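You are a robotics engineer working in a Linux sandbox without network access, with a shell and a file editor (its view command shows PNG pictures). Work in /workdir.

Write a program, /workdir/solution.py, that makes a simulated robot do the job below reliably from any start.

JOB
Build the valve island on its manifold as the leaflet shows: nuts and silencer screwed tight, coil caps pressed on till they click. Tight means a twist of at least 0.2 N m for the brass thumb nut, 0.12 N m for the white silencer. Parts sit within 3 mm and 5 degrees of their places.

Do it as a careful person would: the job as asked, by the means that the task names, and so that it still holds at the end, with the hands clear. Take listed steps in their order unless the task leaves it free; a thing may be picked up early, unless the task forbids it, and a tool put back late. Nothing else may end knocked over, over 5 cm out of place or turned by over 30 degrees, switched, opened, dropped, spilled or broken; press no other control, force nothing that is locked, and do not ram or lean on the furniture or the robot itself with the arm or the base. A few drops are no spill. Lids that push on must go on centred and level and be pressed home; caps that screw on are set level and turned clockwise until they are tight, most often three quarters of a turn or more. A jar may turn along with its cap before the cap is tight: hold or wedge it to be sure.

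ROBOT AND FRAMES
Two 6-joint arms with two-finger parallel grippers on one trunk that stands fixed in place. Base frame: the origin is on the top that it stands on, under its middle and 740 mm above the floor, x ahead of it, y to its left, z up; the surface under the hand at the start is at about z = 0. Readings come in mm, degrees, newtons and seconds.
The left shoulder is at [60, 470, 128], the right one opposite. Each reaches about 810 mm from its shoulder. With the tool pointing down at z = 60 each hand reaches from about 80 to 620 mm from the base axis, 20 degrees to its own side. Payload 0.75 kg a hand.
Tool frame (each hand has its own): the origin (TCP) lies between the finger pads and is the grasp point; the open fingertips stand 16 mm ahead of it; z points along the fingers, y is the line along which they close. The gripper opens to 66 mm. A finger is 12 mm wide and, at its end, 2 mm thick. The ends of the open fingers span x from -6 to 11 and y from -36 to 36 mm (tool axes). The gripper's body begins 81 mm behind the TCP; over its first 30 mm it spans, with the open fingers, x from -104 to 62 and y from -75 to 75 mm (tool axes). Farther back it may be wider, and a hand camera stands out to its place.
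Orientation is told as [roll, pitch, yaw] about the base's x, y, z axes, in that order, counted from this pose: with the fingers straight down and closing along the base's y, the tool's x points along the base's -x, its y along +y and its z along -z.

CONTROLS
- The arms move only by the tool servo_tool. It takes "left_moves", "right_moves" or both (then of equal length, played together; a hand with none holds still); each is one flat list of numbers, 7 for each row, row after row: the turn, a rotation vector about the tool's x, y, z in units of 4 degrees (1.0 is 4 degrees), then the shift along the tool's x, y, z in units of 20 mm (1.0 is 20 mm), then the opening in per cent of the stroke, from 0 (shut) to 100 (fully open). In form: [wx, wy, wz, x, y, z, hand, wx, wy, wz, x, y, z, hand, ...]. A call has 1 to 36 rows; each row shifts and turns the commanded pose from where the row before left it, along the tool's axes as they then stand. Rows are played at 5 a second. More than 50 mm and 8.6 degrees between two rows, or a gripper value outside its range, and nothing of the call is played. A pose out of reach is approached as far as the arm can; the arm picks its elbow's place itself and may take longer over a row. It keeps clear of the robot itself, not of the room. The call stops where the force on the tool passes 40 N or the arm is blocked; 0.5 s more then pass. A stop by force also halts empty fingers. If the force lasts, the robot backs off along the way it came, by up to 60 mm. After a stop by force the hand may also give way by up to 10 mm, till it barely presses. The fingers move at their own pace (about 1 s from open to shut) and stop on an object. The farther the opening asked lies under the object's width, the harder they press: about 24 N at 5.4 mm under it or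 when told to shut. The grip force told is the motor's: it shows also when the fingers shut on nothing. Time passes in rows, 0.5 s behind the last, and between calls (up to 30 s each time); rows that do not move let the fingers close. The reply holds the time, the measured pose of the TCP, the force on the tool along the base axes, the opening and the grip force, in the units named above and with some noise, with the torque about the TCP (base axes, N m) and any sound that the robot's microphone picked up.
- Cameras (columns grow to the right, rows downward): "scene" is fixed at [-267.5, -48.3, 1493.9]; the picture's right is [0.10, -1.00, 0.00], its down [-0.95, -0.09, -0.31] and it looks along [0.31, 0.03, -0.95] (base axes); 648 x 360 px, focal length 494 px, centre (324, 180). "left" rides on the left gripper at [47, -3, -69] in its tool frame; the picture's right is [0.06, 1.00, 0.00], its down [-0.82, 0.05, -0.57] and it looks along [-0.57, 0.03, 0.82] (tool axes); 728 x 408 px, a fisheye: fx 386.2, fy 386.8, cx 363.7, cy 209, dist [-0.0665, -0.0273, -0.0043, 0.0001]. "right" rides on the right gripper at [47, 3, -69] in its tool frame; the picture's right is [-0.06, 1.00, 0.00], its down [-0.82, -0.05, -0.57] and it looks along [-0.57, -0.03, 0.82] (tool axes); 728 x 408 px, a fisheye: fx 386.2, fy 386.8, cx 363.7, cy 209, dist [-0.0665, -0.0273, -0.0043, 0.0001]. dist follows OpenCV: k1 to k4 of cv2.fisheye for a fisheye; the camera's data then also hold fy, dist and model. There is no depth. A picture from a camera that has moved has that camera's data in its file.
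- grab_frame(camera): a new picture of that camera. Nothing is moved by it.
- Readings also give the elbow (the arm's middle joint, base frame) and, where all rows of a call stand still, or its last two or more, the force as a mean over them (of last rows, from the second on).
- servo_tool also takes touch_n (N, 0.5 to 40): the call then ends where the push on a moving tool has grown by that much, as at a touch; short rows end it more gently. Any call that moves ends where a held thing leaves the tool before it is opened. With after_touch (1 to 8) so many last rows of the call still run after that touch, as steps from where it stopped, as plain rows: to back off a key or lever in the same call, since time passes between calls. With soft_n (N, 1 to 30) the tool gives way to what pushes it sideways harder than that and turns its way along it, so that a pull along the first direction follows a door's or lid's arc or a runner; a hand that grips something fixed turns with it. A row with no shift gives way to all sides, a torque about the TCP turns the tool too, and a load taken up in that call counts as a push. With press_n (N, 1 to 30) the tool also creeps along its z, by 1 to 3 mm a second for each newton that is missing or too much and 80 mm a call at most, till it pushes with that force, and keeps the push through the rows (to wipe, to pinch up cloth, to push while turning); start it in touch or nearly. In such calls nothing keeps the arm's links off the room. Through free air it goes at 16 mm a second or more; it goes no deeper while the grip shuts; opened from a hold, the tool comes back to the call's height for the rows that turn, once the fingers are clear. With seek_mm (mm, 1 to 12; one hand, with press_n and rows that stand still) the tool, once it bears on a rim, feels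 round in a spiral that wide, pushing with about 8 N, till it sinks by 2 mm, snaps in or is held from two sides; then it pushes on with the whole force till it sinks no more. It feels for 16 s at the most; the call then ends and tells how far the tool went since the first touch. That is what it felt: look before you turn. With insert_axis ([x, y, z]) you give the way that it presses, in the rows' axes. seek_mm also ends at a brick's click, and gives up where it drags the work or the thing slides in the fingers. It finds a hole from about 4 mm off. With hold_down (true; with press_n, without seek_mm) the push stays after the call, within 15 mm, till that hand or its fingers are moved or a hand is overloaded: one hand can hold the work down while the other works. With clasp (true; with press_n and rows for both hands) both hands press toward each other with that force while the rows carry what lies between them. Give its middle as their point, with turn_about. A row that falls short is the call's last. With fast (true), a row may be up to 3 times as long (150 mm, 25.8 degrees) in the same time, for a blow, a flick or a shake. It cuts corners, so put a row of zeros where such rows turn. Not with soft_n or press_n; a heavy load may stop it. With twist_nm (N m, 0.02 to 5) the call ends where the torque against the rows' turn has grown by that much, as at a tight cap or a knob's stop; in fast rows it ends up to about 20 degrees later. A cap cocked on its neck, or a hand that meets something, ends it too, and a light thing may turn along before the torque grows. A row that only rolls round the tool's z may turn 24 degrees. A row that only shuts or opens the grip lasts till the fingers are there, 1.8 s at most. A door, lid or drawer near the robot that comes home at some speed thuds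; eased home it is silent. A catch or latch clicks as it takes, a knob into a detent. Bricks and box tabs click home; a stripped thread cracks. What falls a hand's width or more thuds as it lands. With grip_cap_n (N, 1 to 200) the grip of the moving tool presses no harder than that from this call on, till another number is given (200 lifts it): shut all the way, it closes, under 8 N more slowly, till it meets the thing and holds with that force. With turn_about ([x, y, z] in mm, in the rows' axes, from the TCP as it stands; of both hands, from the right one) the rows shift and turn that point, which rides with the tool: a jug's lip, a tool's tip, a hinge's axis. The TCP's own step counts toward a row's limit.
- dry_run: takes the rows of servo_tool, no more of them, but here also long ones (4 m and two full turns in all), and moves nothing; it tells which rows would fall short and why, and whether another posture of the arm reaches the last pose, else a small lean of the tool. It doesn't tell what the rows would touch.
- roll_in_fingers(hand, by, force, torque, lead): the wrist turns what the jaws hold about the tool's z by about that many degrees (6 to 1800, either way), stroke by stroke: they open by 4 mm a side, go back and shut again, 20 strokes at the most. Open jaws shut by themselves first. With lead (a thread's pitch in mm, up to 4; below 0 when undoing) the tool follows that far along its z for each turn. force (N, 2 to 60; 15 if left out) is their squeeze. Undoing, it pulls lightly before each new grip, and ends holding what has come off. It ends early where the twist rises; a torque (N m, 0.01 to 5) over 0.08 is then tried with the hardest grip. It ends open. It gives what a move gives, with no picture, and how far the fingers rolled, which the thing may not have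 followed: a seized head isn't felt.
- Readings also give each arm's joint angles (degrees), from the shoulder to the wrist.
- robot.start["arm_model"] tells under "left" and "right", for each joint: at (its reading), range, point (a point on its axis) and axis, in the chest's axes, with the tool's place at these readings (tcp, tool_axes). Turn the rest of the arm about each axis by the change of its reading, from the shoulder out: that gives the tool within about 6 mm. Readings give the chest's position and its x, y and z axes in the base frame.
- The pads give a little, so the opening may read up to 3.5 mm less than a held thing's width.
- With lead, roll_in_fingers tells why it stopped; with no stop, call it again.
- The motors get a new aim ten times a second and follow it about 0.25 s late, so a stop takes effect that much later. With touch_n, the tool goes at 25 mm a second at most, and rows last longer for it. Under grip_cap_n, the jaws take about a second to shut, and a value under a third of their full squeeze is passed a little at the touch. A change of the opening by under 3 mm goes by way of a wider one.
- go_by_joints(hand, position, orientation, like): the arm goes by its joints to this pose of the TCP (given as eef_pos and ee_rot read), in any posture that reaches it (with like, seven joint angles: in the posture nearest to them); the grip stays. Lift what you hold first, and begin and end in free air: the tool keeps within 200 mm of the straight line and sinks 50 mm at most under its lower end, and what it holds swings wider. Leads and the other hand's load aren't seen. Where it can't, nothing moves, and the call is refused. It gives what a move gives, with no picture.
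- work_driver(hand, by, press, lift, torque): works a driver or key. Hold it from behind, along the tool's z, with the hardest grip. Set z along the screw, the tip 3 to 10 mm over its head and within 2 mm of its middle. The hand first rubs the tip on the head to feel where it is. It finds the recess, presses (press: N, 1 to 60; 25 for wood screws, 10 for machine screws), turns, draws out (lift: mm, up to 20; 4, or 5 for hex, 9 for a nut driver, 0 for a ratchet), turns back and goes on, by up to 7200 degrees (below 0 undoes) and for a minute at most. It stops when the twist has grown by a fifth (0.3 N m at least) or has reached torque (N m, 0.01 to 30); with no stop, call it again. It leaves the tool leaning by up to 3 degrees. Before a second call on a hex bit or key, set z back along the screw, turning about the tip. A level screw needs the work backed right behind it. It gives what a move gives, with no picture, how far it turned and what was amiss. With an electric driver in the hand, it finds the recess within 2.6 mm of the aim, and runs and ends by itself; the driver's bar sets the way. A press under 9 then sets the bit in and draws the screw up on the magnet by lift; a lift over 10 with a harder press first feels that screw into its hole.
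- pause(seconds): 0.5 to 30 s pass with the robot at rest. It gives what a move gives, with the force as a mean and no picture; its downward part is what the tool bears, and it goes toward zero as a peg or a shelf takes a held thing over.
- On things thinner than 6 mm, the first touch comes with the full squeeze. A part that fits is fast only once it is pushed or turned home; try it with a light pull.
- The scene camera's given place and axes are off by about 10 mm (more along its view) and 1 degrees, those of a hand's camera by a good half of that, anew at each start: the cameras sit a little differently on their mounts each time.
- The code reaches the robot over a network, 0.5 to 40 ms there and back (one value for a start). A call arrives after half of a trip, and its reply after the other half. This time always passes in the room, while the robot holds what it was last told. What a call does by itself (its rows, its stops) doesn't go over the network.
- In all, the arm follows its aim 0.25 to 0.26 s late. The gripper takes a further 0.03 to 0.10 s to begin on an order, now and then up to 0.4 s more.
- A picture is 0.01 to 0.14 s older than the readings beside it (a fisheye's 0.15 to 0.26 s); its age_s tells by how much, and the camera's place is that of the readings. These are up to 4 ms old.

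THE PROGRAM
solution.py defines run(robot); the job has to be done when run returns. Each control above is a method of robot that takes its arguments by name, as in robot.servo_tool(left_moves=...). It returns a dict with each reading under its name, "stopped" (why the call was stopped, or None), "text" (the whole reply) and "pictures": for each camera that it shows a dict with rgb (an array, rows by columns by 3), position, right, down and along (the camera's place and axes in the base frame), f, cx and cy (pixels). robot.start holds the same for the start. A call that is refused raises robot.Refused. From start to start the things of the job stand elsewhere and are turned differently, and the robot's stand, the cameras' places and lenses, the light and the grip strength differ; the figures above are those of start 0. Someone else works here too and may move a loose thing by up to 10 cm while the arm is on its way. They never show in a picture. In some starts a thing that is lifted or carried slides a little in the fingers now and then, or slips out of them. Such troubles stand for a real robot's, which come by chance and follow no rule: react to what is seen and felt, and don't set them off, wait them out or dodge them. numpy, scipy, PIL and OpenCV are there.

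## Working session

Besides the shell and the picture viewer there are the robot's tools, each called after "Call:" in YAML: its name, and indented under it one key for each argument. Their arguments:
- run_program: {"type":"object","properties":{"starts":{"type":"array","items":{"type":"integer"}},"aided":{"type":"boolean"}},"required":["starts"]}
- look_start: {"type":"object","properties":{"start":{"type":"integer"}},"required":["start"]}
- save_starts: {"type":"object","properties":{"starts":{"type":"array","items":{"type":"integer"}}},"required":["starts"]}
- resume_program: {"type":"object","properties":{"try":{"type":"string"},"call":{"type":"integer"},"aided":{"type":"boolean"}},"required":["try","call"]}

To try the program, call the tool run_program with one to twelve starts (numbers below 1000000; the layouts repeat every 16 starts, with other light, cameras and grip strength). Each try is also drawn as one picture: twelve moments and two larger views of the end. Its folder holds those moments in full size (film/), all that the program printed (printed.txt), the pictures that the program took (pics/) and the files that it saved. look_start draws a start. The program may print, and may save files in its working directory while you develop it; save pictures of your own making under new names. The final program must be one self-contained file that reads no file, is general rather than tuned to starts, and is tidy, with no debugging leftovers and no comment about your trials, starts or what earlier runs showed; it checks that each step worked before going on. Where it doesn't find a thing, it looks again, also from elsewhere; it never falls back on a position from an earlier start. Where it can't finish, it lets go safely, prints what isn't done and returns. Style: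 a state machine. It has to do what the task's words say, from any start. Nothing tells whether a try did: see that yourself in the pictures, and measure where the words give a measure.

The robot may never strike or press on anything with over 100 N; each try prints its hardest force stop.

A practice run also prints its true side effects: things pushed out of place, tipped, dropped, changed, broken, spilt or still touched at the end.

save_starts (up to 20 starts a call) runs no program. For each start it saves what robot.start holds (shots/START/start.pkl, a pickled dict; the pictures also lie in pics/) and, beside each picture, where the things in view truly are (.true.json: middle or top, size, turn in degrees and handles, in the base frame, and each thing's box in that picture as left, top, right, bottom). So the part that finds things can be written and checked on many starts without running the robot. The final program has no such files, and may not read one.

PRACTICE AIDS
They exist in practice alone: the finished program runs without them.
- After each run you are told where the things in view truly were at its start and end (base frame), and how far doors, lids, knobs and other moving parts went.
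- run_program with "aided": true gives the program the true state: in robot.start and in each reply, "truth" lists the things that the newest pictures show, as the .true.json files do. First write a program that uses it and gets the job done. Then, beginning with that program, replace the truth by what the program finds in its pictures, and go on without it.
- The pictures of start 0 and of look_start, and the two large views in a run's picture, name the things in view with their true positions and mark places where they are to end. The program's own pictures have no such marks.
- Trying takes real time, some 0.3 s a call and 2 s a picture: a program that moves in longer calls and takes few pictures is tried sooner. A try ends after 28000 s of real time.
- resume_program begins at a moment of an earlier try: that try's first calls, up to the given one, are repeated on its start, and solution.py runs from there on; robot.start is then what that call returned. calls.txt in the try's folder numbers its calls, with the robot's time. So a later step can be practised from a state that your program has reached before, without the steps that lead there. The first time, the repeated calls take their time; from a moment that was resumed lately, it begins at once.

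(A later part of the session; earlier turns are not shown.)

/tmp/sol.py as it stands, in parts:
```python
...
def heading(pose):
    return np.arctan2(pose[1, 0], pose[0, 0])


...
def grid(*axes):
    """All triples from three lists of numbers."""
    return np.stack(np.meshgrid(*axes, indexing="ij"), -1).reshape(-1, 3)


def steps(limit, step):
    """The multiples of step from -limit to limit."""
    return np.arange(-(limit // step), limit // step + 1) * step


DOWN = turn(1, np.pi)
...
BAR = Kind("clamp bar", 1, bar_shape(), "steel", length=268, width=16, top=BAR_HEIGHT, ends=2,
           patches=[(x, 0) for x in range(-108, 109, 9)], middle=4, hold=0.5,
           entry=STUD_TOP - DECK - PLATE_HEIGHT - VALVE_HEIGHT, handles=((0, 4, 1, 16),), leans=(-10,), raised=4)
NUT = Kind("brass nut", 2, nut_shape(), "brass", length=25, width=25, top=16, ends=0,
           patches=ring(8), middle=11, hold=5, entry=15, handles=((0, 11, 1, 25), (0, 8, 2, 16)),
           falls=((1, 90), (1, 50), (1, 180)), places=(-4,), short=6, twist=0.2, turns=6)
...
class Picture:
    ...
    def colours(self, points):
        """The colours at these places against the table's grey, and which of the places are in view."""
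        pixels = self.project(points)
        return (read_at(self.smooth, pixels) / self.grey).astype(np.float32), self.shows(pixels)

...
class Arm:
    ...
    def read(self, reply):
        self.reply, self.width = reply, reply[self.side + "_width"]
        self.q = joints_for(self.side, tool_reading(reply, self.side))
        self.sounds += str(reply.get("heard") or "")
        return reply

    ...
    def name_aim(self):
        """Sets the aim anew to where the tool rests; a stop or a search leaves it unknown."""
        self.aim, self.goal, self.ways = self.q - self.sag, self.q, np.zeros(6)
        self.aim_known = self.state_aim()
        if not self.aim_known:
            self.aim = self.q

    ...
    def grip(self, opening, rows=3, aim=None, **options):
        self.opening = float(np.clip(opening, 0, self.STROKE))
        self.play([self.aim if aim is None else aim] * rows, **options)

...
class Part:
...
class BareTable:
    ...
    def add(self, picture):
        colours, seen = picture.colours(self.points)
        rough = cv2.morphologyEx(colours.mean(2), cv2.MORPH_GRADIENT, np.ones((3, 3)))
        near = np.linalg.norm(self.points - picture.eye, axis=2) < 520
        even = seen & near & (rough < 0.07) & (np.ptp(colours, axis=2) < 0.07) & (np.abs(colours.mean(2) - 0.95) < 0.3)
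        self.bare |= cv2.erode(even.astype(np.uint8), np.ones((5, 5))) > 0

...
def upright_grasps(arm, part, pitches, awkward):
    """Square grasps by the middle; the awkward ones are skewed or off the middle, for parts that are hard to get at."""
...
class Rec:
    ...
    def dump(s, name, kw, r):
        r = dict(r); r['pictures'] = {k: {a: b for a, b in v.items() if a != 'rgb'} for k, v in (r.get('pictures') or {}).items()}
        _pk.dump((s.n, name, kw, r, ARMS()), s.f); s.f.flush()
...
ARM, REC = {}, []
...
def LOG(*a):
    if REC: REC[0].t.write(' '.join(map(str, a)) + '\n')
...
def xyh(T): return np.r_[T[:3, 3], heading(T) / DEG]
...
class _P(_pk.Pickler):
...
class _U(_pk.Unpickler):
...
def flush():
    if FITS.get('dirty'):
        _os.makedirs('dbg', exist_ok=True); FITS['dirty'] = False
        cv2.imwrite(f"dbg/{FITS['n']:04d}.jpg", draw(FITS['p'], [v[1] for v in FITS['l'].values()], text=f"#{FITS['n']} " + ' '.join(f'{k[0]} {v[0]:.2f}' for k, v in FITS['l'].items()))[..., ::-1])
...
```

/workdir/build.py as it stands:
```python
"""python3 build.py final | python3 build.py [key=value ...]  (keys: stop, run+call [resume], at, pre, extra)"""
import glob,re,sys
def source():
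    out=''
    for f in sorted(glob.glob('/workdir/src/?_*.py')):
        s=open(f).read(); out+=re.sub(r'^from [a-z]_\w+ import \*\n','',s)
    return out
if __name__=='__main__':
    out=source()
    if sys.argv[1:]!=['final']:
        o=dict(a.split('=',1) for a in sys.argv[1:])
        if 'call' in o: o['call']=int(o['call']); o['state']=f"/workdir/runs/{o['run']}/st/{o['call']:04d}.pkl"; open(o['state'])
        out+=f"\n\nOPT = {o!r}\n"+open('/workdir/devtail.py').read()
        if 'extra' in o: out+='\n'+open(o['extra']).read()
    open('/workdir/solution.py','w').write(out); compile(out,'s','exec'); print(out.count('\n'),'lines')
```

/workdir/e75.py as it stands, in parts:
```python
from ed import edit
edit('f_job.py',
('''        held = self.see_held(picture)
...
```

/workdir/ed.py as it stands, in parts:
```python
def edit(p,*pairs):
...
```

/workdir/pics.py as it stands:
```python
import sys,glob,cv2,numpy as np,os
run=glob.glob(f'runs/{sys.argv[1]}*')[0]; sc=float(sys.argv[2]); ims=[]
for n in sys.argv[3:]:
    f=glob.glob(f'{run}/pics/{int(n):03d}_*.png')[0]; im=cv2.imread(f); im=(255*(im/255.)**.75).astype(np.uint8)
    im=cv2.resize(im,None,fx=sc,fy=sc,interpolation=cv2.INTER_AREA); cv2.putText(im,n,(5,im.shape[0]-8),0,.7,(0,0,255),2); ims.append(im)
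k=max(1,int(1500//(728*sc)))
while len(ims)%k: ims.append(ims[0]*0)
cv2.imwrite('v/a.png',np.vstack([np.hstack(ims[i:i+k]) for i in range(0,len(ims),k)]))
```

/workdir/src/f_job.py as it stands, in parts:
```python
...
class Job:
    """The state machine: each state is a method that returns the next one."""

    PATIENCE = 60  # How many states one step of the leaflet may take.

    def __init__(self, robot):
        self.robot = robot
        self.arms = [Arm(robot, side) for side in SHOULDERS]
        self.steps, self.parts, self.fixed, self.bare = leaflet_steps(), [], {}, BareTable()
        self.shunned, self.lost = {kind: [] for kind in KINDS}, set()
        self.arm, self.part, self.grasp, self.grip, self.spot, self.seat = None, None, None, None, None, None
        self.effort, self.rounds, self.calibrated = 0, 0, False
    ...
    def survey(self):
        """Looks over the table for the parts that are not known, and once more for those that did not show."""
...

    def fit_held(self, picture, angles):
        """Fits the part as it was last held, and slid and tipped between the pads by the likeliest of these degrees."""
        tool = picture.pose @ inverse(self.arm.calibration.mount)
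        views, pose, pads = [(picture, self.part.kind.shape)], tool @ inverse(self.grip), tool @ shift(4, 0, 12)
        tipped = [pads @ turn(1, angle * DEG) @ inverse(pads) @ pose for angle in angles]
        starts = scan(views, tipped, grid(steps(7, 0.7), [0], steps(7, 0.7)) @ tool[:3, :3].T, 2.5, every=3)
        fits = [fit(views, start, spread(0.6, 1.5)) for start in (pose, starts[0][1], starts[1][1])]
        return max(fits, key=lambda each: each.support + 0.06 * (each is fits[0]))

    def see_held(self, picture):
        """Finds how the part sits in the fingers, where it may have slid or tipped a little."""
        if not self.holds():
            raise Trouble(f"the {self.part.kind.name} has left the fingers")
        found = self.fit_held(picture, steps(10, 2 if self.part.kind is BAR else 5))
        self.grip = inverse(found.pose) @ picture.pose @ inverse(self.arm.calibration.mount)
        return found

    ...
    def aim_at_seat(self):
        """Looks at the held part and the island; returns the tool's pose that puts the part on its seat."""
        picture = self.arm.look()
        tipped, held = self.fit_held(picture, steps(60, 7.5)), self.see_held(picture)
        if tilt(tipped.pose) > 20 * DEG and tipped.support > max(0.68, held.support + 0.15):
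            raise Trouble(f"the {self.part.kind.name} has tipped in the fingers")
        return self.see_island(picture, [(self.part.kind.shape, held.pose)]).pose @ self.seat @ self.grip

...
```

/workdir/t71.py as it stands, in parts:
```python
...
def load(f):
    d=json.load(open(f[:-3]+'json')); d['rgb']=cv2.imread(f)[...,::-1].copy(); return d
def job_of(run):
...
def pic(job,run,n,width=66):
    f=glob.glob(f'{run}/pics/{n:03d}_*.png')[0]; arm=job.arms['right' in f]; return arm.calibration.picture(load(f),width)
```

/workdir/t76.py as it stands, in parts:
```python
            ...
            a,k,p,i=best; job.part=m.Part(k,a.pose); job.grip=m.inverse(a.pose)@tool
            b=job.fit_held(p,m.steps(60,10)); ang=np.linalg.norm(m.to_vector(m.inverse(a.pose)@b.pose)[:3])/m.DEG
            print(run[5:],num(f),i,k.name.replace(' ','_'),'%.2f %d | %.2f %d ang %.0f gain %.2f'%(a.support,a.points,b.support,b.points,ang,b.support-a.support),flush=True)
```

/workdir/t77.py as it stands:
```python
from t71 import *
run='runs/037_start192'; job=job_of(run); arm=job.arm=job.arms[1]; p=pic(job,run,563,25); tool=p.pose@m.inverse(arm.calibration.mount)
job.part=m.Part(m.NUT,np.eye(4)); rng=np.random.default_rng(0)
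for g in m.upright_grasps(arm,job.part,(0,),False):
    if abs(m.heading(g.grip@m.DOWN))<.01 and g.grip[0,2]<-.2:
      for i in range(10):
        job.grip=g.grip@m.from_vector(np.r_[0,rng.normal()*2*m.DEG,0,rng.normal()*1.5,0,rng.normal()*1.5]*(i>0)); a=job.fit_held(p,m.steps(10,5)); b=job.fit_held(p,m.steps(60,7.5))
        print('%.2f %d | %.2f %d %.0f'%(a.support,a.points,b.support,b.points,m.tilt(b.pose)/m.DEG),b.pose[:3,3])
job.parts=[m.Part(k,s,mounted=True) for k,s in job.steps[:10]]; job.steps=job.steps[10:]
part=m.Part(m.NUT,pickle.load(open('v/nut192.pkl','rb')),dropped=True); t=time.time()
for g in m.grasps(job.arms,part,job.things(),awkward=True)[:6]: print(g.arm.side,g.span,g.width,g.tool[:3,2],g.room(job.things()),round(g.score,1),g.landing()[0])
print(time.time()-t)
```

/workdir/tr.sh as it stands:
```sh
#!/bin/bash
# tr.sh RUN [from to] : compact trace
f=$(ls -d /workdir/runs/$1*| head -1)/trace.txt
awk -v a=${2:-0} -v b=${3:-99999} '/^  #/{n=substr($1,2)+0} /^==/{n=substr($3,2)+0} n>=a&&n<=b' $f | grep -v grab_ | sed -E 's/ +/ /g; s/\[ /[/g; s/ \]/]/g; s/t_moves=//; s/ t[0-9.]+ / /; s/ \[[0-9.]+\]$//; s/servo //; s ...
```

```bash
cd /workdir; export OMP_NUM_THREADS=1 OPENBLAS_NUM_THREADS=1; cat > e76.py <<'E'
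from ed import edit
edit('f_job.py',
('''    def fit_held(self, picture, angles):
        """Fits the part as it was last held, and slid and tipped between the pads by the likeliest of these degrees."""''',
'''    def fit_held(self, picture, angles, count):
        """Fits the part as it was last held, and slid and tipped about the pads by the likeliest of these degrees."""'''),
('''for start in (pose, starts[0][1], starts[1][1])]''','''for _, start in [(0, pose), *starts[:count]]]'''),
('''steps(10, 2 if self.part.kind is BAR else 5))''','''steps(10, 2 if self.part.kind is BAR else 5), 2)'''),
('''steps(60, 7.5)), self.see_held''','''steps(60, 7.5), 12), self.see_held'''))
E
python3 e76.py; sed -i 's/m.steps(10,5))/m.steps(10,5),2)/; s/m.steps(60,7.5))/m.steps(60,7.5),12)/; s/range(10)/range(16)/' t77.py; python3 t77.py | head -16
sed -i 's/m.steps(10,5))/m.steps(10,5),2)/; s/m.steps(60,10))/m.steps(60,7.5),12)/; s/ang=np.linalg.norm(m.to_vector(m.inverse(a.pose)@b.pose)\[:3\])/ang=m.tilt(b.pose)/' t76.py
cat > x_192.py <<'E'
import glob as _g
def run(robot):
    rec = Rec(robot, 0); REC[:] = [rec]; QUIET[0] += 1; t0 = robot.start['t']
    S = _pk.load(open(sorted(_g.glob('/workdir/shots/*/start.pkl'))[0], 'rb')); rec.start = S
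    job = _U(open('/workdir/v/job192.pkl', 'rb')).load(); QUIET[0] -= 1
    for arm in job.arms: ARM[arm.side] = arm
    reply = rec.pause(seconds=0.5); arm = job.arm = job.arms[1]
    for a in job.arms: a.read(reply); a.opening = a.width
    job.calibrated = True
    if t0 < 830:
        arm.opening = 0.0
        job.part = Part(NUT, job.first); job.parts.append(job.part)
        job.grasp = next(g for g in upright_grasps(arm, job.part, (0,), False) if abs(heading(g.grip @ DOWN)) < .01 and g.grip[0, 2] < -.2)
        job.grip, state = job.grasp.grip, job.mount
    else:
        job.part = Part(NUT, _pk.load(open('/workdir/v/nut192.pkl', 'rb')), dropped=True, confirmed=True); job.parts.append(job.part); state = job.choose
    for a in job.arms: a.name_aim()
    try: job.run(state)
    except Exception: LOG(_tb.format_exc()); print(_tb.format_exc()[-600:])
    flush()
E
cat > t78.py <<'E'
import fake,glob,json,cv2,os,pickle,types,numpy as np
m=fake.load(); m.QUIET[0]=1
import t71; t71.m=m
run='runs/037_start192'; job=t71.job_of(run); pics=[]
for arm,ns in zip(job.arms,((78,82,86,89,93,97),(103,106,110,113,117,120))):
    shots=[t71.pic(job,run,n) for n in ns]; table=m.grid(np.arange(-400,130,20),m.steps(560,20),[0])
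    arm.calibration.grey=np.median(np.concatenate([c[s]*shot.grey for shot in shots for c,s in [shot.colours(table)]]),axis=0)
    for shot in shots: shot.grey=arm.calibration.grey; job.bare.add(shot)
    pics+=shots
job.look_around=lambda:pics; job.survey(); del job.look_around
for p in job.parts: print(p.kind.name,m.xyh(p.pose).round())
job.first=min((p.pose for p in job.parts if p.kind is m.NUT),key=lambda T:T[1,3])
job.parts=[p for p in job.parts if p.kind in (m.SILENCER,m.COIL,m.CAP)]+[m.Part(k,s,mounted=True) for k,s in job.steps[:10]]; job.steps=job.steps[10:11]
class R(m.Rec):
    def __init__(s): pass
job.robot=R()
for a in job.arms: a.robot=job.robot; a.reply=None
m._P(open('v/job192.pkl','wb')).dump(job)
E
python3 t78.py
```

```text
0.58 81 | 0.82 112 44 [ -14.16 -123.7    96.46]
0.59 81 | 0.81 122 38 [ -14.64 -123.8    92.45]
0.51 113 | 0.83 119 40 [ -14.45 -123.75   93.61]
0.47 122 | 0.84 116 42 [ -14.38 -123.72   95.41]
0.47 121 | 0.77 120 40 [ -14.45 -123.75   93.97]
0.49 123 | 0.83 115 43 [ -14.29 -123.72   95.76]
0.62 81 | 0.83 120 38 [ -14.58 -123.78   92.79]
0.61 81 | 0.83 119 40 [ -14.45 -123.75   93.79]
0.56 81 | 0.82 119 39 [ -14.49 -123.76   93.11]
0.50 98 | 0.84 115 43 [ -14.32 -123.7    95.57]
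0.48 123 | 0.83 116 43 [ -14.32 -123.72   95.45]
0.61 81 | 0.82 120 38 [ -14.51 -123.78   92.69]
0.40 105 | 0.85 115 43 [ -14.28 -123.71   95.88]
0.53 80 | 0.79 120 40 [ -14.43 -123.76   93.91]
0.60 81 | 0.82 119 40 [ -14.46 -123.75   93.86]
0.43 88 | 0.84 112 44 [ -14.27 -123.7    96.37]Traceback (most recent call last):
  File "/workdir/t78.py", line 10, in <module>
    job.look_around=lambda:pics; job.survey(); del job.look_around
                                 ~~~~~~~~~~^^
  File "/tmp/sol.py", line 2221, in state
    flush(); _os.makedirs('st', exist_ok=True); r = REC[0]
                                                    ~~~^^^
IndexError: list index out of range
```

```bash
cd /workdir; export OMP_NUM_THREADS=1 OPENBLAS_NUM_THREADS=1; sed -i 's/^m=fake.load(); m.QUIET\[0\]=1/m=fake.load(); m.QUIET[0]=1; m.REC[:]=[types.SimpleNamespace(n=9999,t=open("\/dev\/null","w"),t0=0)]; os.makedirs("\/tmp\/w",exist_ok=True)/; s/job.look_around=lambda:pics; job.survey(); del job.look_around/job.look_around=lambda:pics; m._P.dump0=0; P=m._P; m._P=lambda h:types.SimpleNamespace(dump=lambda x:0); job.survey(); m._P=P; del job.look_around/' t78.py; python3 t78.py 2>&1 | tail -25; rm -rf st; python3 build.py extra=x_192.py; tail -c 300 solution.py; R=$(ls -d runs/037* runs/03[01]* | tac); (timeout 1500 python3 t76.py $R > v/t76c.txt 2>&1 &)
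```

```text
seal plate [ 61. 394.  20.  -0.]
seal plate [ 60. 339.  19.  -0.]
seal plate [ 59. 282.  15.  -0.]
seal plate [ 59. 226.  15.   0.]
blue valve [-200.  367.    2. -161.]
blue valve [-96. 343.  -0. -40.]
coil cap [-228. -227.   -1.   -0.]
coil cap [ -68. -248.   -1.    0.]
coil cap [ 102. -453.   -0.   -0.]
coil cap [ 206. -244.   -1.   -0.]
brass nut [-231.  -42.   -3.   -0.]
brass nut [-152. -312.   -0.    0.]
clamp bar [-132.   45.    3.   68.]
coil [ 227. -440.   -1.   33.]
coil [  18. -284.   -1.  100.]
coil [  65. -206.   -0. -135.]
coil [ 119. -137.   -0.  -86.]
silencer [ -11. -221.    1.   -0.]
silver valve [-41. 467.   4. 171.]
silver valve [174. 294.  -0.  41.]
2270 lines
      job.part = Part(NUT, _pk.load(open('/workdir/v/nut192.pkl', 'rb')), dropped=True, confirmed=True); job.parts.append(job.part); state = job.choose
    for a in job.arms: a.name_aim()
    try: job.run(state)
    except Exception: LOG(_tb.format_exc()); print(_tb.format_exc()[-600:])
    flush()
```

Call:
resume_program:
  try: "037_start192"
  call: 556

```text
start 192: the program ran to its end; ended at 1490 s after 306 calls; force stops 0; side effects: none; picture: runs/038_start192/film.png
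truly, at the start (base frame, mm): green seal plate middle [330.0, 339.0, 16.0], turned -90.0 degrees; blue valve middle [70.0, 313.0, 32.0], turned 109.0 degrees; black coil middle [291.0, -343.0, 15.0], turned 10.0 degrees; green seal plate middle [330.0, 283.0, 16.0], turned -90.0 degrees; silver valve middle [227.0, 413.0, 32.0], turned 80.0 degrees; black coil middle [493.0, -496.0, 15.0], turned -58.0 degrees; green seal plate middle [330.0, 227.0, 16.0], turned -90.0 degrees; silver valve middle [441.0, 239.0, 32.0], turned -48.0 degrees; black coil middle [389.0, -185.0, 15.0], turned -174.0 degrees; green seal plate middle [330.0, 171.0, 16.0], turned -90.0 degrees; blue valve middle [174.0, 288.0, 32.0], turned -130.0 degrees; black coil middle [339.0, -256.0, 15.0], turned 134.0 degrees; clamp bar middle [140.0, -10.0, 10.0], turned -112.0 degrees; yellow coil cap middle [44.0, -281.0, 7.0], turned -60.0 degrees; yellow coil cap middle [479.0, -297.0, 7.0], turned -78.0 degrees; yellow coil cap middle [204.0, -302.0, 7.0], turned 70.0 degrees
truly, at the end (base frame, mm): green seal plate middle [269.0, -127.0, 34.0], turned -89.0 degrees; blue valve middle [270.0, -127.0, 67.0], turned -90.0 degrees; black coil middle [291.0, -343.0, 15.0], turned 10.0 degrees; green seal plate middle [271.0, -79.0, 34.0], turned -90.0 degrees; silver valve middle [270.0, -78.0, 67.0], turned -90.0 degrees; black coil middle [493.0, -496.0, 15.0], turned -58.0 degrees; green seal plate middle [271.0, -32.0, 34.0], turned -90.0 degrees; silver valve middle [270.0, -31.0, 67.0], turned -90.0 degrees; black coil middle [389.0, -185.0, 15.0], turned -174.0 degrees; green seal plate middle [270.0, 17.0, 34.0], turned -90.0 degrees; blue valve middle [270.0, 17.0, 67.0], turned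 -90.0 degrees; black coil middle [339.0, -256.0, 15.0], turned 134.0 degrees; clamp bar middle [248.0, -55.0, 63.0], turned -90.0 degrees; yellow coil cap middle [44.0, -281.0, 7.0], turned -60.0 degrees; yellow coil cap middle [479.0, -297.0, 7.0], turned -78.0 degrees; yellow coil cap middle [204.0, -302.0, 7.0], turned 70.0 degrees
Trouble: stopped in row 14 (right hand): the held thing left the tool; the commanded pose is now the measured one
The brass nut does not sit on its seat.
Trouble: stopped in row 6 (right hand): the held thing left the tool; the commanded pose is now the measured one
The valve island is built.
```

```bash
cd /workdir; grep "^== \|Trouble" runs/038_start192/trace.txt | cut -c1-150; W=170 ./tr.sh 038_start192 1 22 | grep -v "fit " | cut -c1-170; cat v/t76c.txt | wc -l;  cat v/t76c.txt | awk '$11>=19 && $13>=0.1 && $8>0.58' | sort -k13 -n -r | head -20
```

```text
== choose @3 real 3 cpu 1 brass nut[ -22. -120.] part [ -10.12 -111.9    45.18   86.46]
== approach @4 real 12 cpu 6 brass nut[ -22. -120.] part [ -10.12 -111.9    45.18   86.46]
== pick @7 real 18 cpu 6 brass nut[ -22. -120.] part [ -10.55 -112.25   45.95   86.26]
== put_down @15 real 34 cpu 7 brass nut[ -22. -120.] part [ -10.55 -112.25   45.95   86.26]
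== search @21 real 54 cpu 7 brass nut[ -22. -120.] part [ -98.52 -143.69    0.     59.74]
== choose @33 real 78 cpu 8 brass nut[ -22. -120.] part [-100.42 -142.36   -0.93   70.83]
== approach @34 real 79 cpu 9 brass nut[ -22. -120.] part [-100.42 -142.36   -0.93   70.83]
== pick @37 real 84 cpu 9 brass nut[ -22. -120.] part [-101.17 -142.71   -1.46   70.83]
== mount @46 real 99 cpu 9 brass nut[ -22. -120.] part [-101.17 -142.71   -1.46   70.83]
!!  mount Trouble('stopped in row 14 (right hand): the held thing left the tool; the commanded pose is now the measured one')
== recover @48 real 105 cpu 9 brass nut[ -22. -120.] part [-101.17 -142.71   -1.46   70.83]
== check @50 real 108 cpu 9 brass nut[ -22. -120.] part [ -23.16 -120.66   96.06    0.22]
== search @57 real 123 cpu 10 brass nut[ -22. -120.] part [ -23.16 -120.66   96.06    0.22]
== search @69 real 146 cpu 12 brass nut[ -22. -120.] part [-116.97 -178.73   14.99  -71.07]
== choose @81 real 184 cpu 23 brass nut[ -22. -120.] part [-116.86 -177.75   14.63  -71.08]
== approach @82 real 193 cpu 26 brass nut[ -22. -120.] part [-116.86 -177.75   14.63  -71.08]
== pick @85 real 201 cpu 26 brass nut[ -22. -120.] part [-117.35 -176.96   14.51  -71.07]
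== put_down @92 real 209 cpu 26 brass nut[ -22. -120.] part [-117.35 -176.96   14.51  -71.07]
== search @98 real 224 cpu 26 brass nut[ -22. -120.] part [-108.89 -168.08   12.55   89.83]
== choose @110 real 259 cpu 38 brass nut[ -22. -120.] part [ -85.42 -170.11   11.78  -88.32]
== approach @111 real 269 cpu 40 brass nut[ -22. -120.] part [ -85.42 -170.11   11.78  -88.32]
== pick @114 real 276 cpu 40 brass nut[ -22. -120.] part [ -86.3  -168.84   14.14  -89.38]
== put_down @122 real 287 cpu 40 brass nut[ -22. -120.] part [ -86.3  -168.84   14.14  -89.38]
== search @129 real 308 cpu 40 brass nut[ -22. -120.] part [ -89.7  -175.22    0.     29.75]
== choose @141 real 344 cpu 53 brass nut[ -22. -120.] part [ -88.56 -175.53   15.16  102.95]
== approach @142 real 360 cpu 61 brass nut[ -22. -120.] part [ -88.56 -175.53   15.16  102.95]
== pick @145 real 372 cpu 61 brass nut[ -22. -120.] part [ -89.15 -175.49   14.01  102.96]
== put_down @152 real 382 cpu 61 brass nut[ -22. -120.] part [ -89.15 -175.49   14.01  102.96]
== search @158 real 403 cpu 61 brass nut[ -22. -120.] part [ -99.59 -169.55   12.55 -119.39]
== choose @170 real 427 cpu 63 brass nut[ -22. -120.] part [ -98.82 -173.54   10.71 -120.98]
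== approach @171 real 430 cpu 64 brass nut[ -22. -120.] part [ -98.82 -173.54   10.71 -120.98]
== pick @174 real 436 cpu 64 brass nut[ -22. -120.] part [ -98.49 -174.09   12.64 -119.22]
== put_down @181 real 448 cpu 64 brass nut[ -22. -120.] part [ -98.49 -174.09   12.64 -119.22]
== search @187 real 466 cpu 65 brass nut[ -22. -120.] part [ -99.32 -167.66    0.    149.91]
== choose @199 real 492 cpu 66 brass nut[ -22. -120.] part [ -98.3  -168.76   -1.1   149.91]
== approach @200 real 494 cpu 67 brass nut[ -22. -120.] part [ -98.3  -168.76   -1.1   149.91]
== pick @203 real 500 cpu 67 brass nut[ -22. -120.] part [ -98.66 -167.99   -1.53  149.91]
!!  pick Trouble('stopped in row 6 (right hand): the held thing left the tool; the commanded pose is now the measured one')
== recover @212 real 513 cpu 67 brass nut[ -22. -120.] part [ -98.66 -167.99   -1.53  149.91]
== search @214 real 515 cpu 67 brass nut[ -22. -120.] part [-100.08 -168.09    0.    149.51]
== choose @226 real 539 cpu 69 brass nut[ -22. -120.] part [ -98.69 -167.69   -1.27  149.51]
== approach @227 real 541 cpu 69 brass nut[ -22. -120.] part [ -98.69 -167.69   -1.27  149.51]
== pick @230 real 547 cpu 70 brass nut[ -22. -120.] part [ -99.13 -167.33   -1.82  149.5 ]
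== mount @237 real 557 cpu 70 brass nut[ -22. -120.] part [ -99.13 -167.33   -1.82  149.5 ]
== screw @246 real 578 cpu 70 brass nut[ -22. -120.] part [ -22.23 -120.23   70.54   -0.05]
== tighten @291 real 726 cpu 71 brass nut[ -22. -120.] part [ -22.23 -120.23   70.54   -0.05]
== check @300 real 743 cpu 71 brass nut[ -22. -120.] part [ -22.23 -120.23   70.54   -0.05]
== choose @304 real 749 cpu 71  part 
== finish @304 real 749 cpu 71  part 
 #1 pause r seconds=0.5 [1.7 -111.4 180.] e[17.5 -36.7 -113.8] w65.3 g0.1 F[-2.2, -1.7, -0.4] T-0.01
 #2 go_by l [-1.3 465.6 276.7] e[-0.6 0.3 1.4] w66.2 g0.2 F[2.0, -0.9, 0.9] T0.02
 #3 go_by r [1.5 -111.6 180.2] e[-0.2 -0.2 0.2] w65.3 g0.1 F[0.5, 0.2, -0.8] T0.00
== choose @3 brass nut[-22. -120.] part [-10.12 -111.9 45.18 86.46]
 #4 dry_r r 12 ['every row is in reach']
== approach @4 brass nut[-22. -120.] part [-10.12 -111.9 45.18 86.46]
 #5 r 2 [1.7 -111.4 180.5] e[0. -0. 0.5] w65.3 g0.0 F[1.0, 1.0, 0.4] T-0.03
 #6 r 9 [26.1 -127.3 118.] e[1. -0.9 0.] w65.3 g0.0 F[1.0, 1.6, 1.8] T0.04
== pick @7 brass nut[-22. -120.] part [-10.55 -112.25 45.95 86.26]
 #8 go_by r [26. -127.4 117.6] e[0.9 -1. -0.4] w65.3 g0.0 F[-0.8, -1.0, 1.4] T0.04
 #9 r 2 [25.9 -127.5 117.2] e[0.8 -1.1 -0.8] w30.3 g0.0 F[1.8, 0.6, 2.0] T-0.04
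 #10 r 3 [11.2 -115.3 91.] e[0.2 -0.2 0.5] w30.3 g0.0 F[1.2, 0.7, 2.6] T-0.01
 #11 r 8 [12.3 -114.4 77.9] e[1.3 0.7 0.3] w30.3 g0.0 F[1.3, 0.6, 1.5] T-0.06
 #12 r 9 [11. -115. 77.7] e[0.1 0.2 0.2] w30.3 g0.0 F[-0.6, 0.1, 2.7] T-0.02
 landed [10.94 -115.07 77.58] [0.15 -0.18 0.11 0.02 0.12 -0.15] sag [-0.03 1.12 0.22 -0.25 0.04 0.02]
 #13 r 8 [10.6 -114.5 52.7] e[-0.4 0.7 0.2] w30.3 g0.1 F[1.8, 0.7, 1.5] T0.02
 #14 r 4 p_cap_n=200 [10.7 -114.5 52.5] e[0.1 0. -0.2] w25.1 g26.3 F[3.3, 1.3, 0.2] T-0.02
 #15 r 6 [10.1 -114.7 78.] e[-0.5 -0.2 0.3] w25.1 g26.1 F[0.4, -1.3, -5.2] T-0.02
== put_down @15 brass nut[-22. -120.] part [-10.55 -112.25 45.95 86.26]
 #16 r 28 [-105.3 -141.3 45.9] e[-1.5 -0.7 -0.4] w25.1 g26.2 F[-0.5, -5.2, 0.5] T0.00
 #18 r 8 [-109.2 -137.7 21.6] e[-0.6 0.2 0.8] w24.5 g25.9 F[0.3, -4.0, 5.2] T0.02
 #19 r 1 [-109.2 -137.6 21.6] e[-0. 0.1 0.] w24.5 g26.3 F[0.7, 0.0, -1.7] T-0.02
 #20 r 3 [-109.5 -137.6 21.4] e[-0.3 0.1 -0.2] w33.9 g0.1 F[-1.0, 1.9, -3.0] T-0.01
 #21 r 7 [-109.9 -137.6 55.3] e[-0.6 0.1 1.7] w33.9 g0.0 F[0.5, -0.3, -3.6] T-0.05
== search @21 brass nut[-22. -120.] part [-98.52 -143.69 0. 59.74]
 #22 r 4 [-109.7 -138.2 98.9] e[-0.5 -0.5 1.7] w33.9 g0.0 F[0.2, 0.1, -3.9] T-0.00
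1214
030_start170 296 3 seal_plate 0.40 284 | 0.89 276 ang 27 gain 0.49
031_start185 622 10 brass_nut 0.35 133 | 0.64 93 ang 28 gain 0.29
037_start192 563 10 brass_nut 0.61 80 | 0.84 118 ang 40 gain 0.23
030_start170 327 4 blue_valve 0.43 366 | 0.62 370 ang 50 gain 0.19
030_start162 718 11 silencer 0.41 183 | 0.59 207 ang 32 gain 0.18
```

```bash
cd /workdir; export OMP_NUM_THREADS=1 OPENBLAS_NUM_THREADS=1; python3 pics.py 030_start170 1 296 303 >/dev/null; cat runs/030_start170/printed.txt; grep "030_start170 [23]" v/t76c.txt
```

```text
The valve island is built.
030_start170 205 1 seal_plate 0.91 304 | 0.91 304 ang 1 gain -0.00
030_start170 230 2 seal_plate 0.97 300 | 0.97 300 ang 1 gain 0.00
030_start170 238 2 seal_plate 0.33 314 | 0.78 300 ang 1 gain 0.45
030_start170 296 3 seal_plate 0.40 284 | 0.89 276 ang 27 gain 0.49
030_start170 303 3 seal_plate 0.36 283 | 0.76 294 ang 2 gain 0.40
030_start170 320 4 blue_valve 0.79 367 | 0.81 367 ang 1 gain 0.02
030_start170 327 4 blue_valve 0.43 366 | 0.62 370 ang 50 gain 0.19
030_start170 344 5 silver_valve 0.84 365 | 0.84 365 ang 0 gain 0.00
030_start170 352 5 silver_valve 0.46 355 | 0.63 376 ang 2 gain 0.17
030_start170 384 6 silver_valve 0.90 364 | 0.91 364 ang 0 gain 0.00
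030_start170 394 6 silver_valve 0.45 314 | 0.46 315 ang 6 gain 0.01
```

View /workdir/v/a.png

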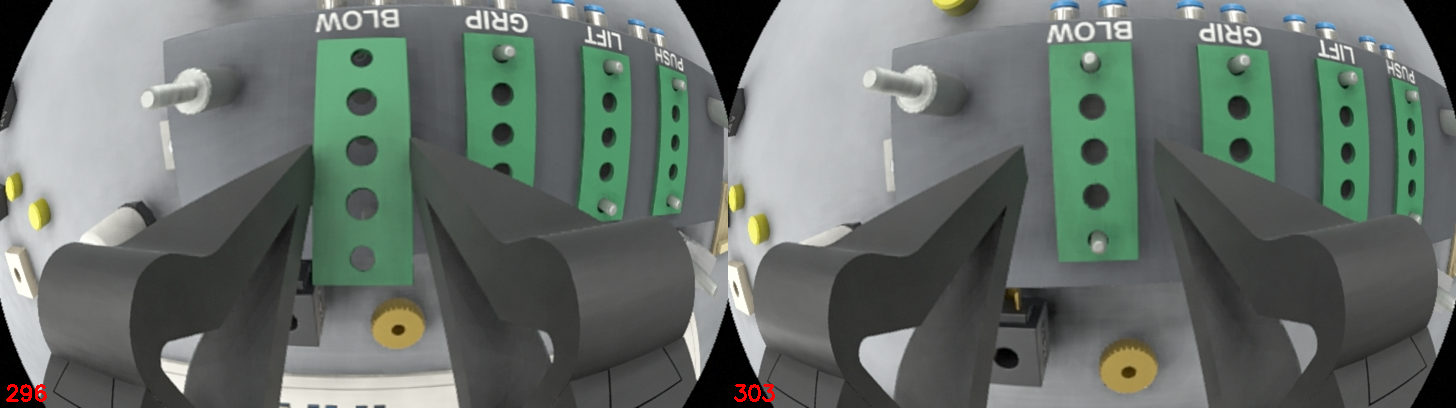

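```bash
cd /workdir; export OMP_NUM_THREADS=1 OPENBLAS_NUM_THREADS=1; python3 - <<'E'
from ed import edit
edit('f_job.py',('PATIENCE = 60','PATIENCE = 90'))
E
python3 build.py extra=x_192.py
```

```text
2270 lines
```

Call:
resume_program:
  try: "037_start192"
  call: 512

```text
start 192: the program ran to its end; ended at 1044 s after 128 calls; force stops 0; side effects: none; picture: runs/039_start192/film.png
truly, at the start (base frame, mm): green seal plate middle [330.0, 339.0, 16.0], turned -90.0 degrees; blue valve middle [70.0, 313.0, 32.0], turned 109.0 degrees; black coil middle [291.0, -343.0, 15.0], turned 10.0 degrees; green seal plate middle [330.0, 283.0, 16.0], turned -90.0 degrees; silver valve middle [227.0, 413.0, 32.0], turned 80.0 degrees; black coil middle [493.0, -496.0, 15.0], turned -58.0 degrees; green seal plate middle [330.0, 227.0, 16.0], turned -90.0 degrees; silver valve middle [441.0, 239.0, 32.0], turned -48.0 degrees; black coil middle [389.0, -185.0, 15.0], turned -174.0 degrees; green seal plate middle [330.0, 171.0, 16.0], turned -90.0 degrees; blue valve middle [174.0, 288.0, 32.0], turned -130.0 degrees; black coil middle [339.0, -256.0, 15.0], turned 134.0 degrees; clamp bar middle [140.0, -10.0, 10.0], turned -112.0 degrees; yellow coil cap middle [44.0, -281.0, 7.0], turned -60.0 degrees; yellow coil cap middle [479.0, -297.0, 7.0], turned -78.0 degrees; yellow coil cap middle [204.0, -302.0, 7.0], turned 70.0 degrees
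truly, at the end (base frame, mm): green seal plate middle [269.0, -127.0, 34.0], turned -89.0 degrees; blue valve middle [270.0, -127.0, 67.0], turned -90.0 degrees; black coil middle [291.0, -343.0, 15.0], turned 10.0 degrees; green seal plate middle [271.0, -79.0, 34.0], turned -90.0 degrees; silver valve middle [270.0, -78.0, 67.0], turned -90.0 degrees; black coil middle [493.0, -496.0, 15.0], turned -58.0 degrees; green seal plate middle [271.0, -32.0, 34.0], turned -90.0 degrees; silver valve middle [270.0, -31.0, 67.0], turned -90.0 degrees; black coil middle [389.0, -185.0, 15.0], turned -174.0 degrees; green seal plate middle [270.0, 17.0, 34.0], turned -90.0 degrees; blue valve middle [270.0, 17.0, 67.0], turned -90.0 degrees; black coil middle [339.0, -256.0, 15.0], turned 134.0 degrees; clamp bar middle [248.0, -55.0, 63.0], turned -90.0 degrees; yellow coil cap middle [44.0, -281.0, 7.0], turned -60.0 degrees; yellow coil cap middle [479.0, -297.0, 7.0], turned -78.0 degrees; yellow coil cap middle [204.0, -302.0, 7.0], turned 70.0 degrees
Trouble: the brass nut has tipped in the fingers
The valve island is built.
```

```bash
cd /workdir; export OMP_NUM_THREADS=1 OPENBLAS_NUM_THREADS=1; grep "^== \|Trouble" runs/039_start192/trace.txt | cut -c1-130; W=150 ./tr.sh 039_start192 4 18 | grep -v "fit " | cut -c1-150; python3 build.py final; cp solution.py old/final_040.py; rm -rf old/src_040; cp -r src old/src_040; awk 'length>120' solution.py | wc -l; python3 -m pyflakes solution.py 2>&1 | head; diff old/final_037.py solution.py
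```

```text
== mount @3 real 3 cpu 1 brass nut[ -22. -120.] part [-152.24 -311.76   -0.22    0.  ]
!!  mount Trouble('the brass nut has tipped in the fingers')
== recover @5 real 7 cpu 1 brass nut[ -22. -120.] part [-152.24 -311.76   -0.22    0.  ]
== put_down @6 real 10 cpu 1 brass nut[ -22. -120.] part [-152.24 -311.76   -0.22    0.  ]
== search @12 real 23 cpu 1 brass nut[ -22. -120.] part [ -80.66 -182.63    0.     -0.43]
== choose @24 real 44 cpu 3 brass nut[ -22. -120.] part [ -68.68 -182.58   -0.47  -63.73]
== approach @25 real 45 cpu 3 brass nut[ -22. -120.] part [ -68.68 -182.58   -0.47  -63.73]
== pick @28 real 51 cpu 4 brass nut[ -22. -120.] part [ -69.69 -181.94   -1.45  -63.73]
== mount @35 real 59 cpu 4 brass nut[ -22. -120.] part [ -69.69 -181.94   -1.45  -63.73]
== screw @43 real 73 cpu 4 brass nut[ -22. -120.] part [ -21.05 -120.49   69.68    0.03]
== tighten @81 real 192 cpu 4 brass nut[ -22. -120.] part [ -21.05 -120.49   69.68    0.03]
== check @122 real 279 cpu 5 brass nut[ -22. -120.] part [ -21.05 -120.49   69.68    0.03]
== choose @126 real 286 cpu 5  part 
== finish @126 real 286 cpu 5  part 
 #4 r 4 [-17.8 -120. 117.9] e[0.1 0. 0.4] w24.2 g26.0 F[0.6, 0.3, 2.4] T0.02
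!! mount Trouble('the brass nut has tipped in the fingers')
== recover @5 brass nut[-22. -120.] part [-152.24 -311.76 -0.22 0.]
 #6 r 7 [-18.5 -120.4 149.4] e[-0.5 -0.5 2.] w24.2 g25.7 F[0.5, 0.1, -4.6] T0.01
== put_down @6 brass nut[-22. -120.] part [-152.24 -311.76 -0.22 0.]
 #7 r 9 [-78.3 -182.5 47.5] e[0.6 1.3 1.3] w24.2 g25.7 F[0.5, 0.7, 1.7] T0.03
 #9 r 8 [-77.8 -182.5 23.8] e[1.1 1.4 3.6] w24.2 g25.5 F[0.3, -1.7, 15.9] T0.00
 #10 r 1 [-77.7 -182.4 24.] e[0.1 0.1 0.1] w24.2 g26.1 F[1.0, 2.1, -1.8] T0.03
 #11 r 3 [-77.7 -182.3 24.1] e[0.1 0.2 0.2] w33.4 g0.1 F[1.3, 1.2, -2.9] T0.01
 #12 r 5 [-77.3 -182.1 49.5] e[0.5 0.5 2.7] w33.4 g0.1 F[-1.1, -0.6, -3.8] T-0.04
== search @12 brass nut[-22. -120.] part [-80.66 -182.63 0. -0.43]
 #13 r 5 [-77.5 -183.1 99.1] e[0.3 -0.6 3.3] w33.4 g0.0 F[0.5, -0.1, -4.2] T-0.02
 #14 r 6 [-133.7 -158.4 140.6] e[-0.1 -0.7 3.9] w66.1 g0.0 F[0.9, 1.3, -3.3] T-0.01
 #16 r 2 [-134. -158.2 141.] e[-0.4 -0.4 4.2] w66.1 g0.0 F[0.6, 0.8, -1.9] T-0.02
 #17 r 27 [-32.7 -216.3 134.8] e[0.2 0. -1.9] w66.1 g0.2 F[-1.7, -2.5, -1.3] T-0.01
2127 lines
0
python3.13: No module named pyflakes
1405,1406c1405,1406
< def fallen_grasps(arm, part):
<     """Grasps on the handles of a part that lies anyhow, with the fingers closing level."""
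---
> def fallen_grasps(arm, part, awkward):
>     """Grasps on the handles of a part that lies anyhow; the fingers close level, or if awkward square to the handle."""
1410c1410
<         if abs(across[2]) > (0.65 if kind.ends or axis == 2 else 0.27):
---
>         if abs(across[2]) > (0.65 if kind.ends or axis == 2 or awkward else 0.27):
1420c1420
<                 yield Grasp(arm, part, grip, inverse(part.pose) @ tool, span, 20, -cost, fitting)
---
>                 yield Grasp(arm, part, grip, grip if awkward else inverse(part.pose) @ tool, span, 20, -cost, fitting)
1427,1428c1427,1428
<     for arm in arms if stands or not awkward else ():
<         for grasp in upright_grasps(arm, part, pitches, awkward) if stands else fallen_grasps(arm, part):
---
>     for arm in arms:
>         for grasp in upright_grasps(arm, part, pitches, awkward) if stands else fallen_grasps(arm, part, awkward):
1529c1529
<     PATIENCE = 60  # How many states one step of the leaflet may take.
---
>     PATIENCE = 90  # How many states one step of the leaflet may take.
1819a1820,1828
>     def fit_held(self, picture, angles, count):
>         """Fits the part as it was last held, and slid and tipped about the pads by the likeliest of these degrees."""
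>         tool = picture.pose @ inverse(self.arm.calibration.mount)
>         views, pose, pads = [(picture, self.part.kind.shape)], tool @ inverse(self.grip), tool @ shift(4, 0, 12)
>         tipped = [pads @ turn(1, angle * DEG) @ inverse(pads) @ pose for angle in angles]
>         starts = scan(views, tipped, grid(steps(7, 0.7), [0], steps(7, 0.7)) @ tool[:3, :3].T, 2.5, every=3)
>         fits = [fit(views, start, spread(0.6, 1.5)) for _, start in [(0, pose), *starts[:count]]]
>         return max(fits, key=lambda each: each.support + 0.06 * (each is fits[0]))
> 
1821c1830
<         """Finds how the part sits in the fingers, where it may have slid or tipped."""
---
>         """Finds how the part sits in the fingers, where it may have slid or tipped a little."""
1824,1830c1833,1834
<         kind, tool = self.part.kind, picture.pose @ inverse(self.arm.calibration.mount)
<         views, pose, pads = [(picture, kind.shape)], tool @ inverse(self.grip), tool @ shift(4, 0, 12)
<         tipped = [pads @ turn(1, angle * DEG) @ inverse(pads) @ pose for angle in steps(10, 2 if kind is BAR else 5)]
<         starts = scan(views, tipped, grid(steps(7, 0.7), [0], steps(7, 0.7)) @ tool[:3, :3].T, 2.5, every=3)
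<         fits = [fit(views, start, spread(0.6, 1.5)) for start in (pose, starts[0][1], starts[1][1])]
<         found = max(fits, key=lambda each: each.support + 0.06 * (each is fits[0]))
<         self.grip = inverse(found.pose) @ tool
---
>         found = self.fit_held(picture, steps(10, 2 if self.part.kind is BAR else 5), 2)
>         self.grip = inverse(found.pose) @ picture.pose @ inverse(self.arm.calibration.mount)
1869c1873,1875
<         held = self.see_held(picture)
---
>         tipped, held = self.fit_held(picture, steps(60, 7.5), 12), self.see_held(picture)
>         if tilt(tipped.pose) > 20 * DEG and tipped.support > max(0.68, held.support + 0.15):
>             raise Trouble(f"the {self.part.kind.name} has tipped in the fingers")
```

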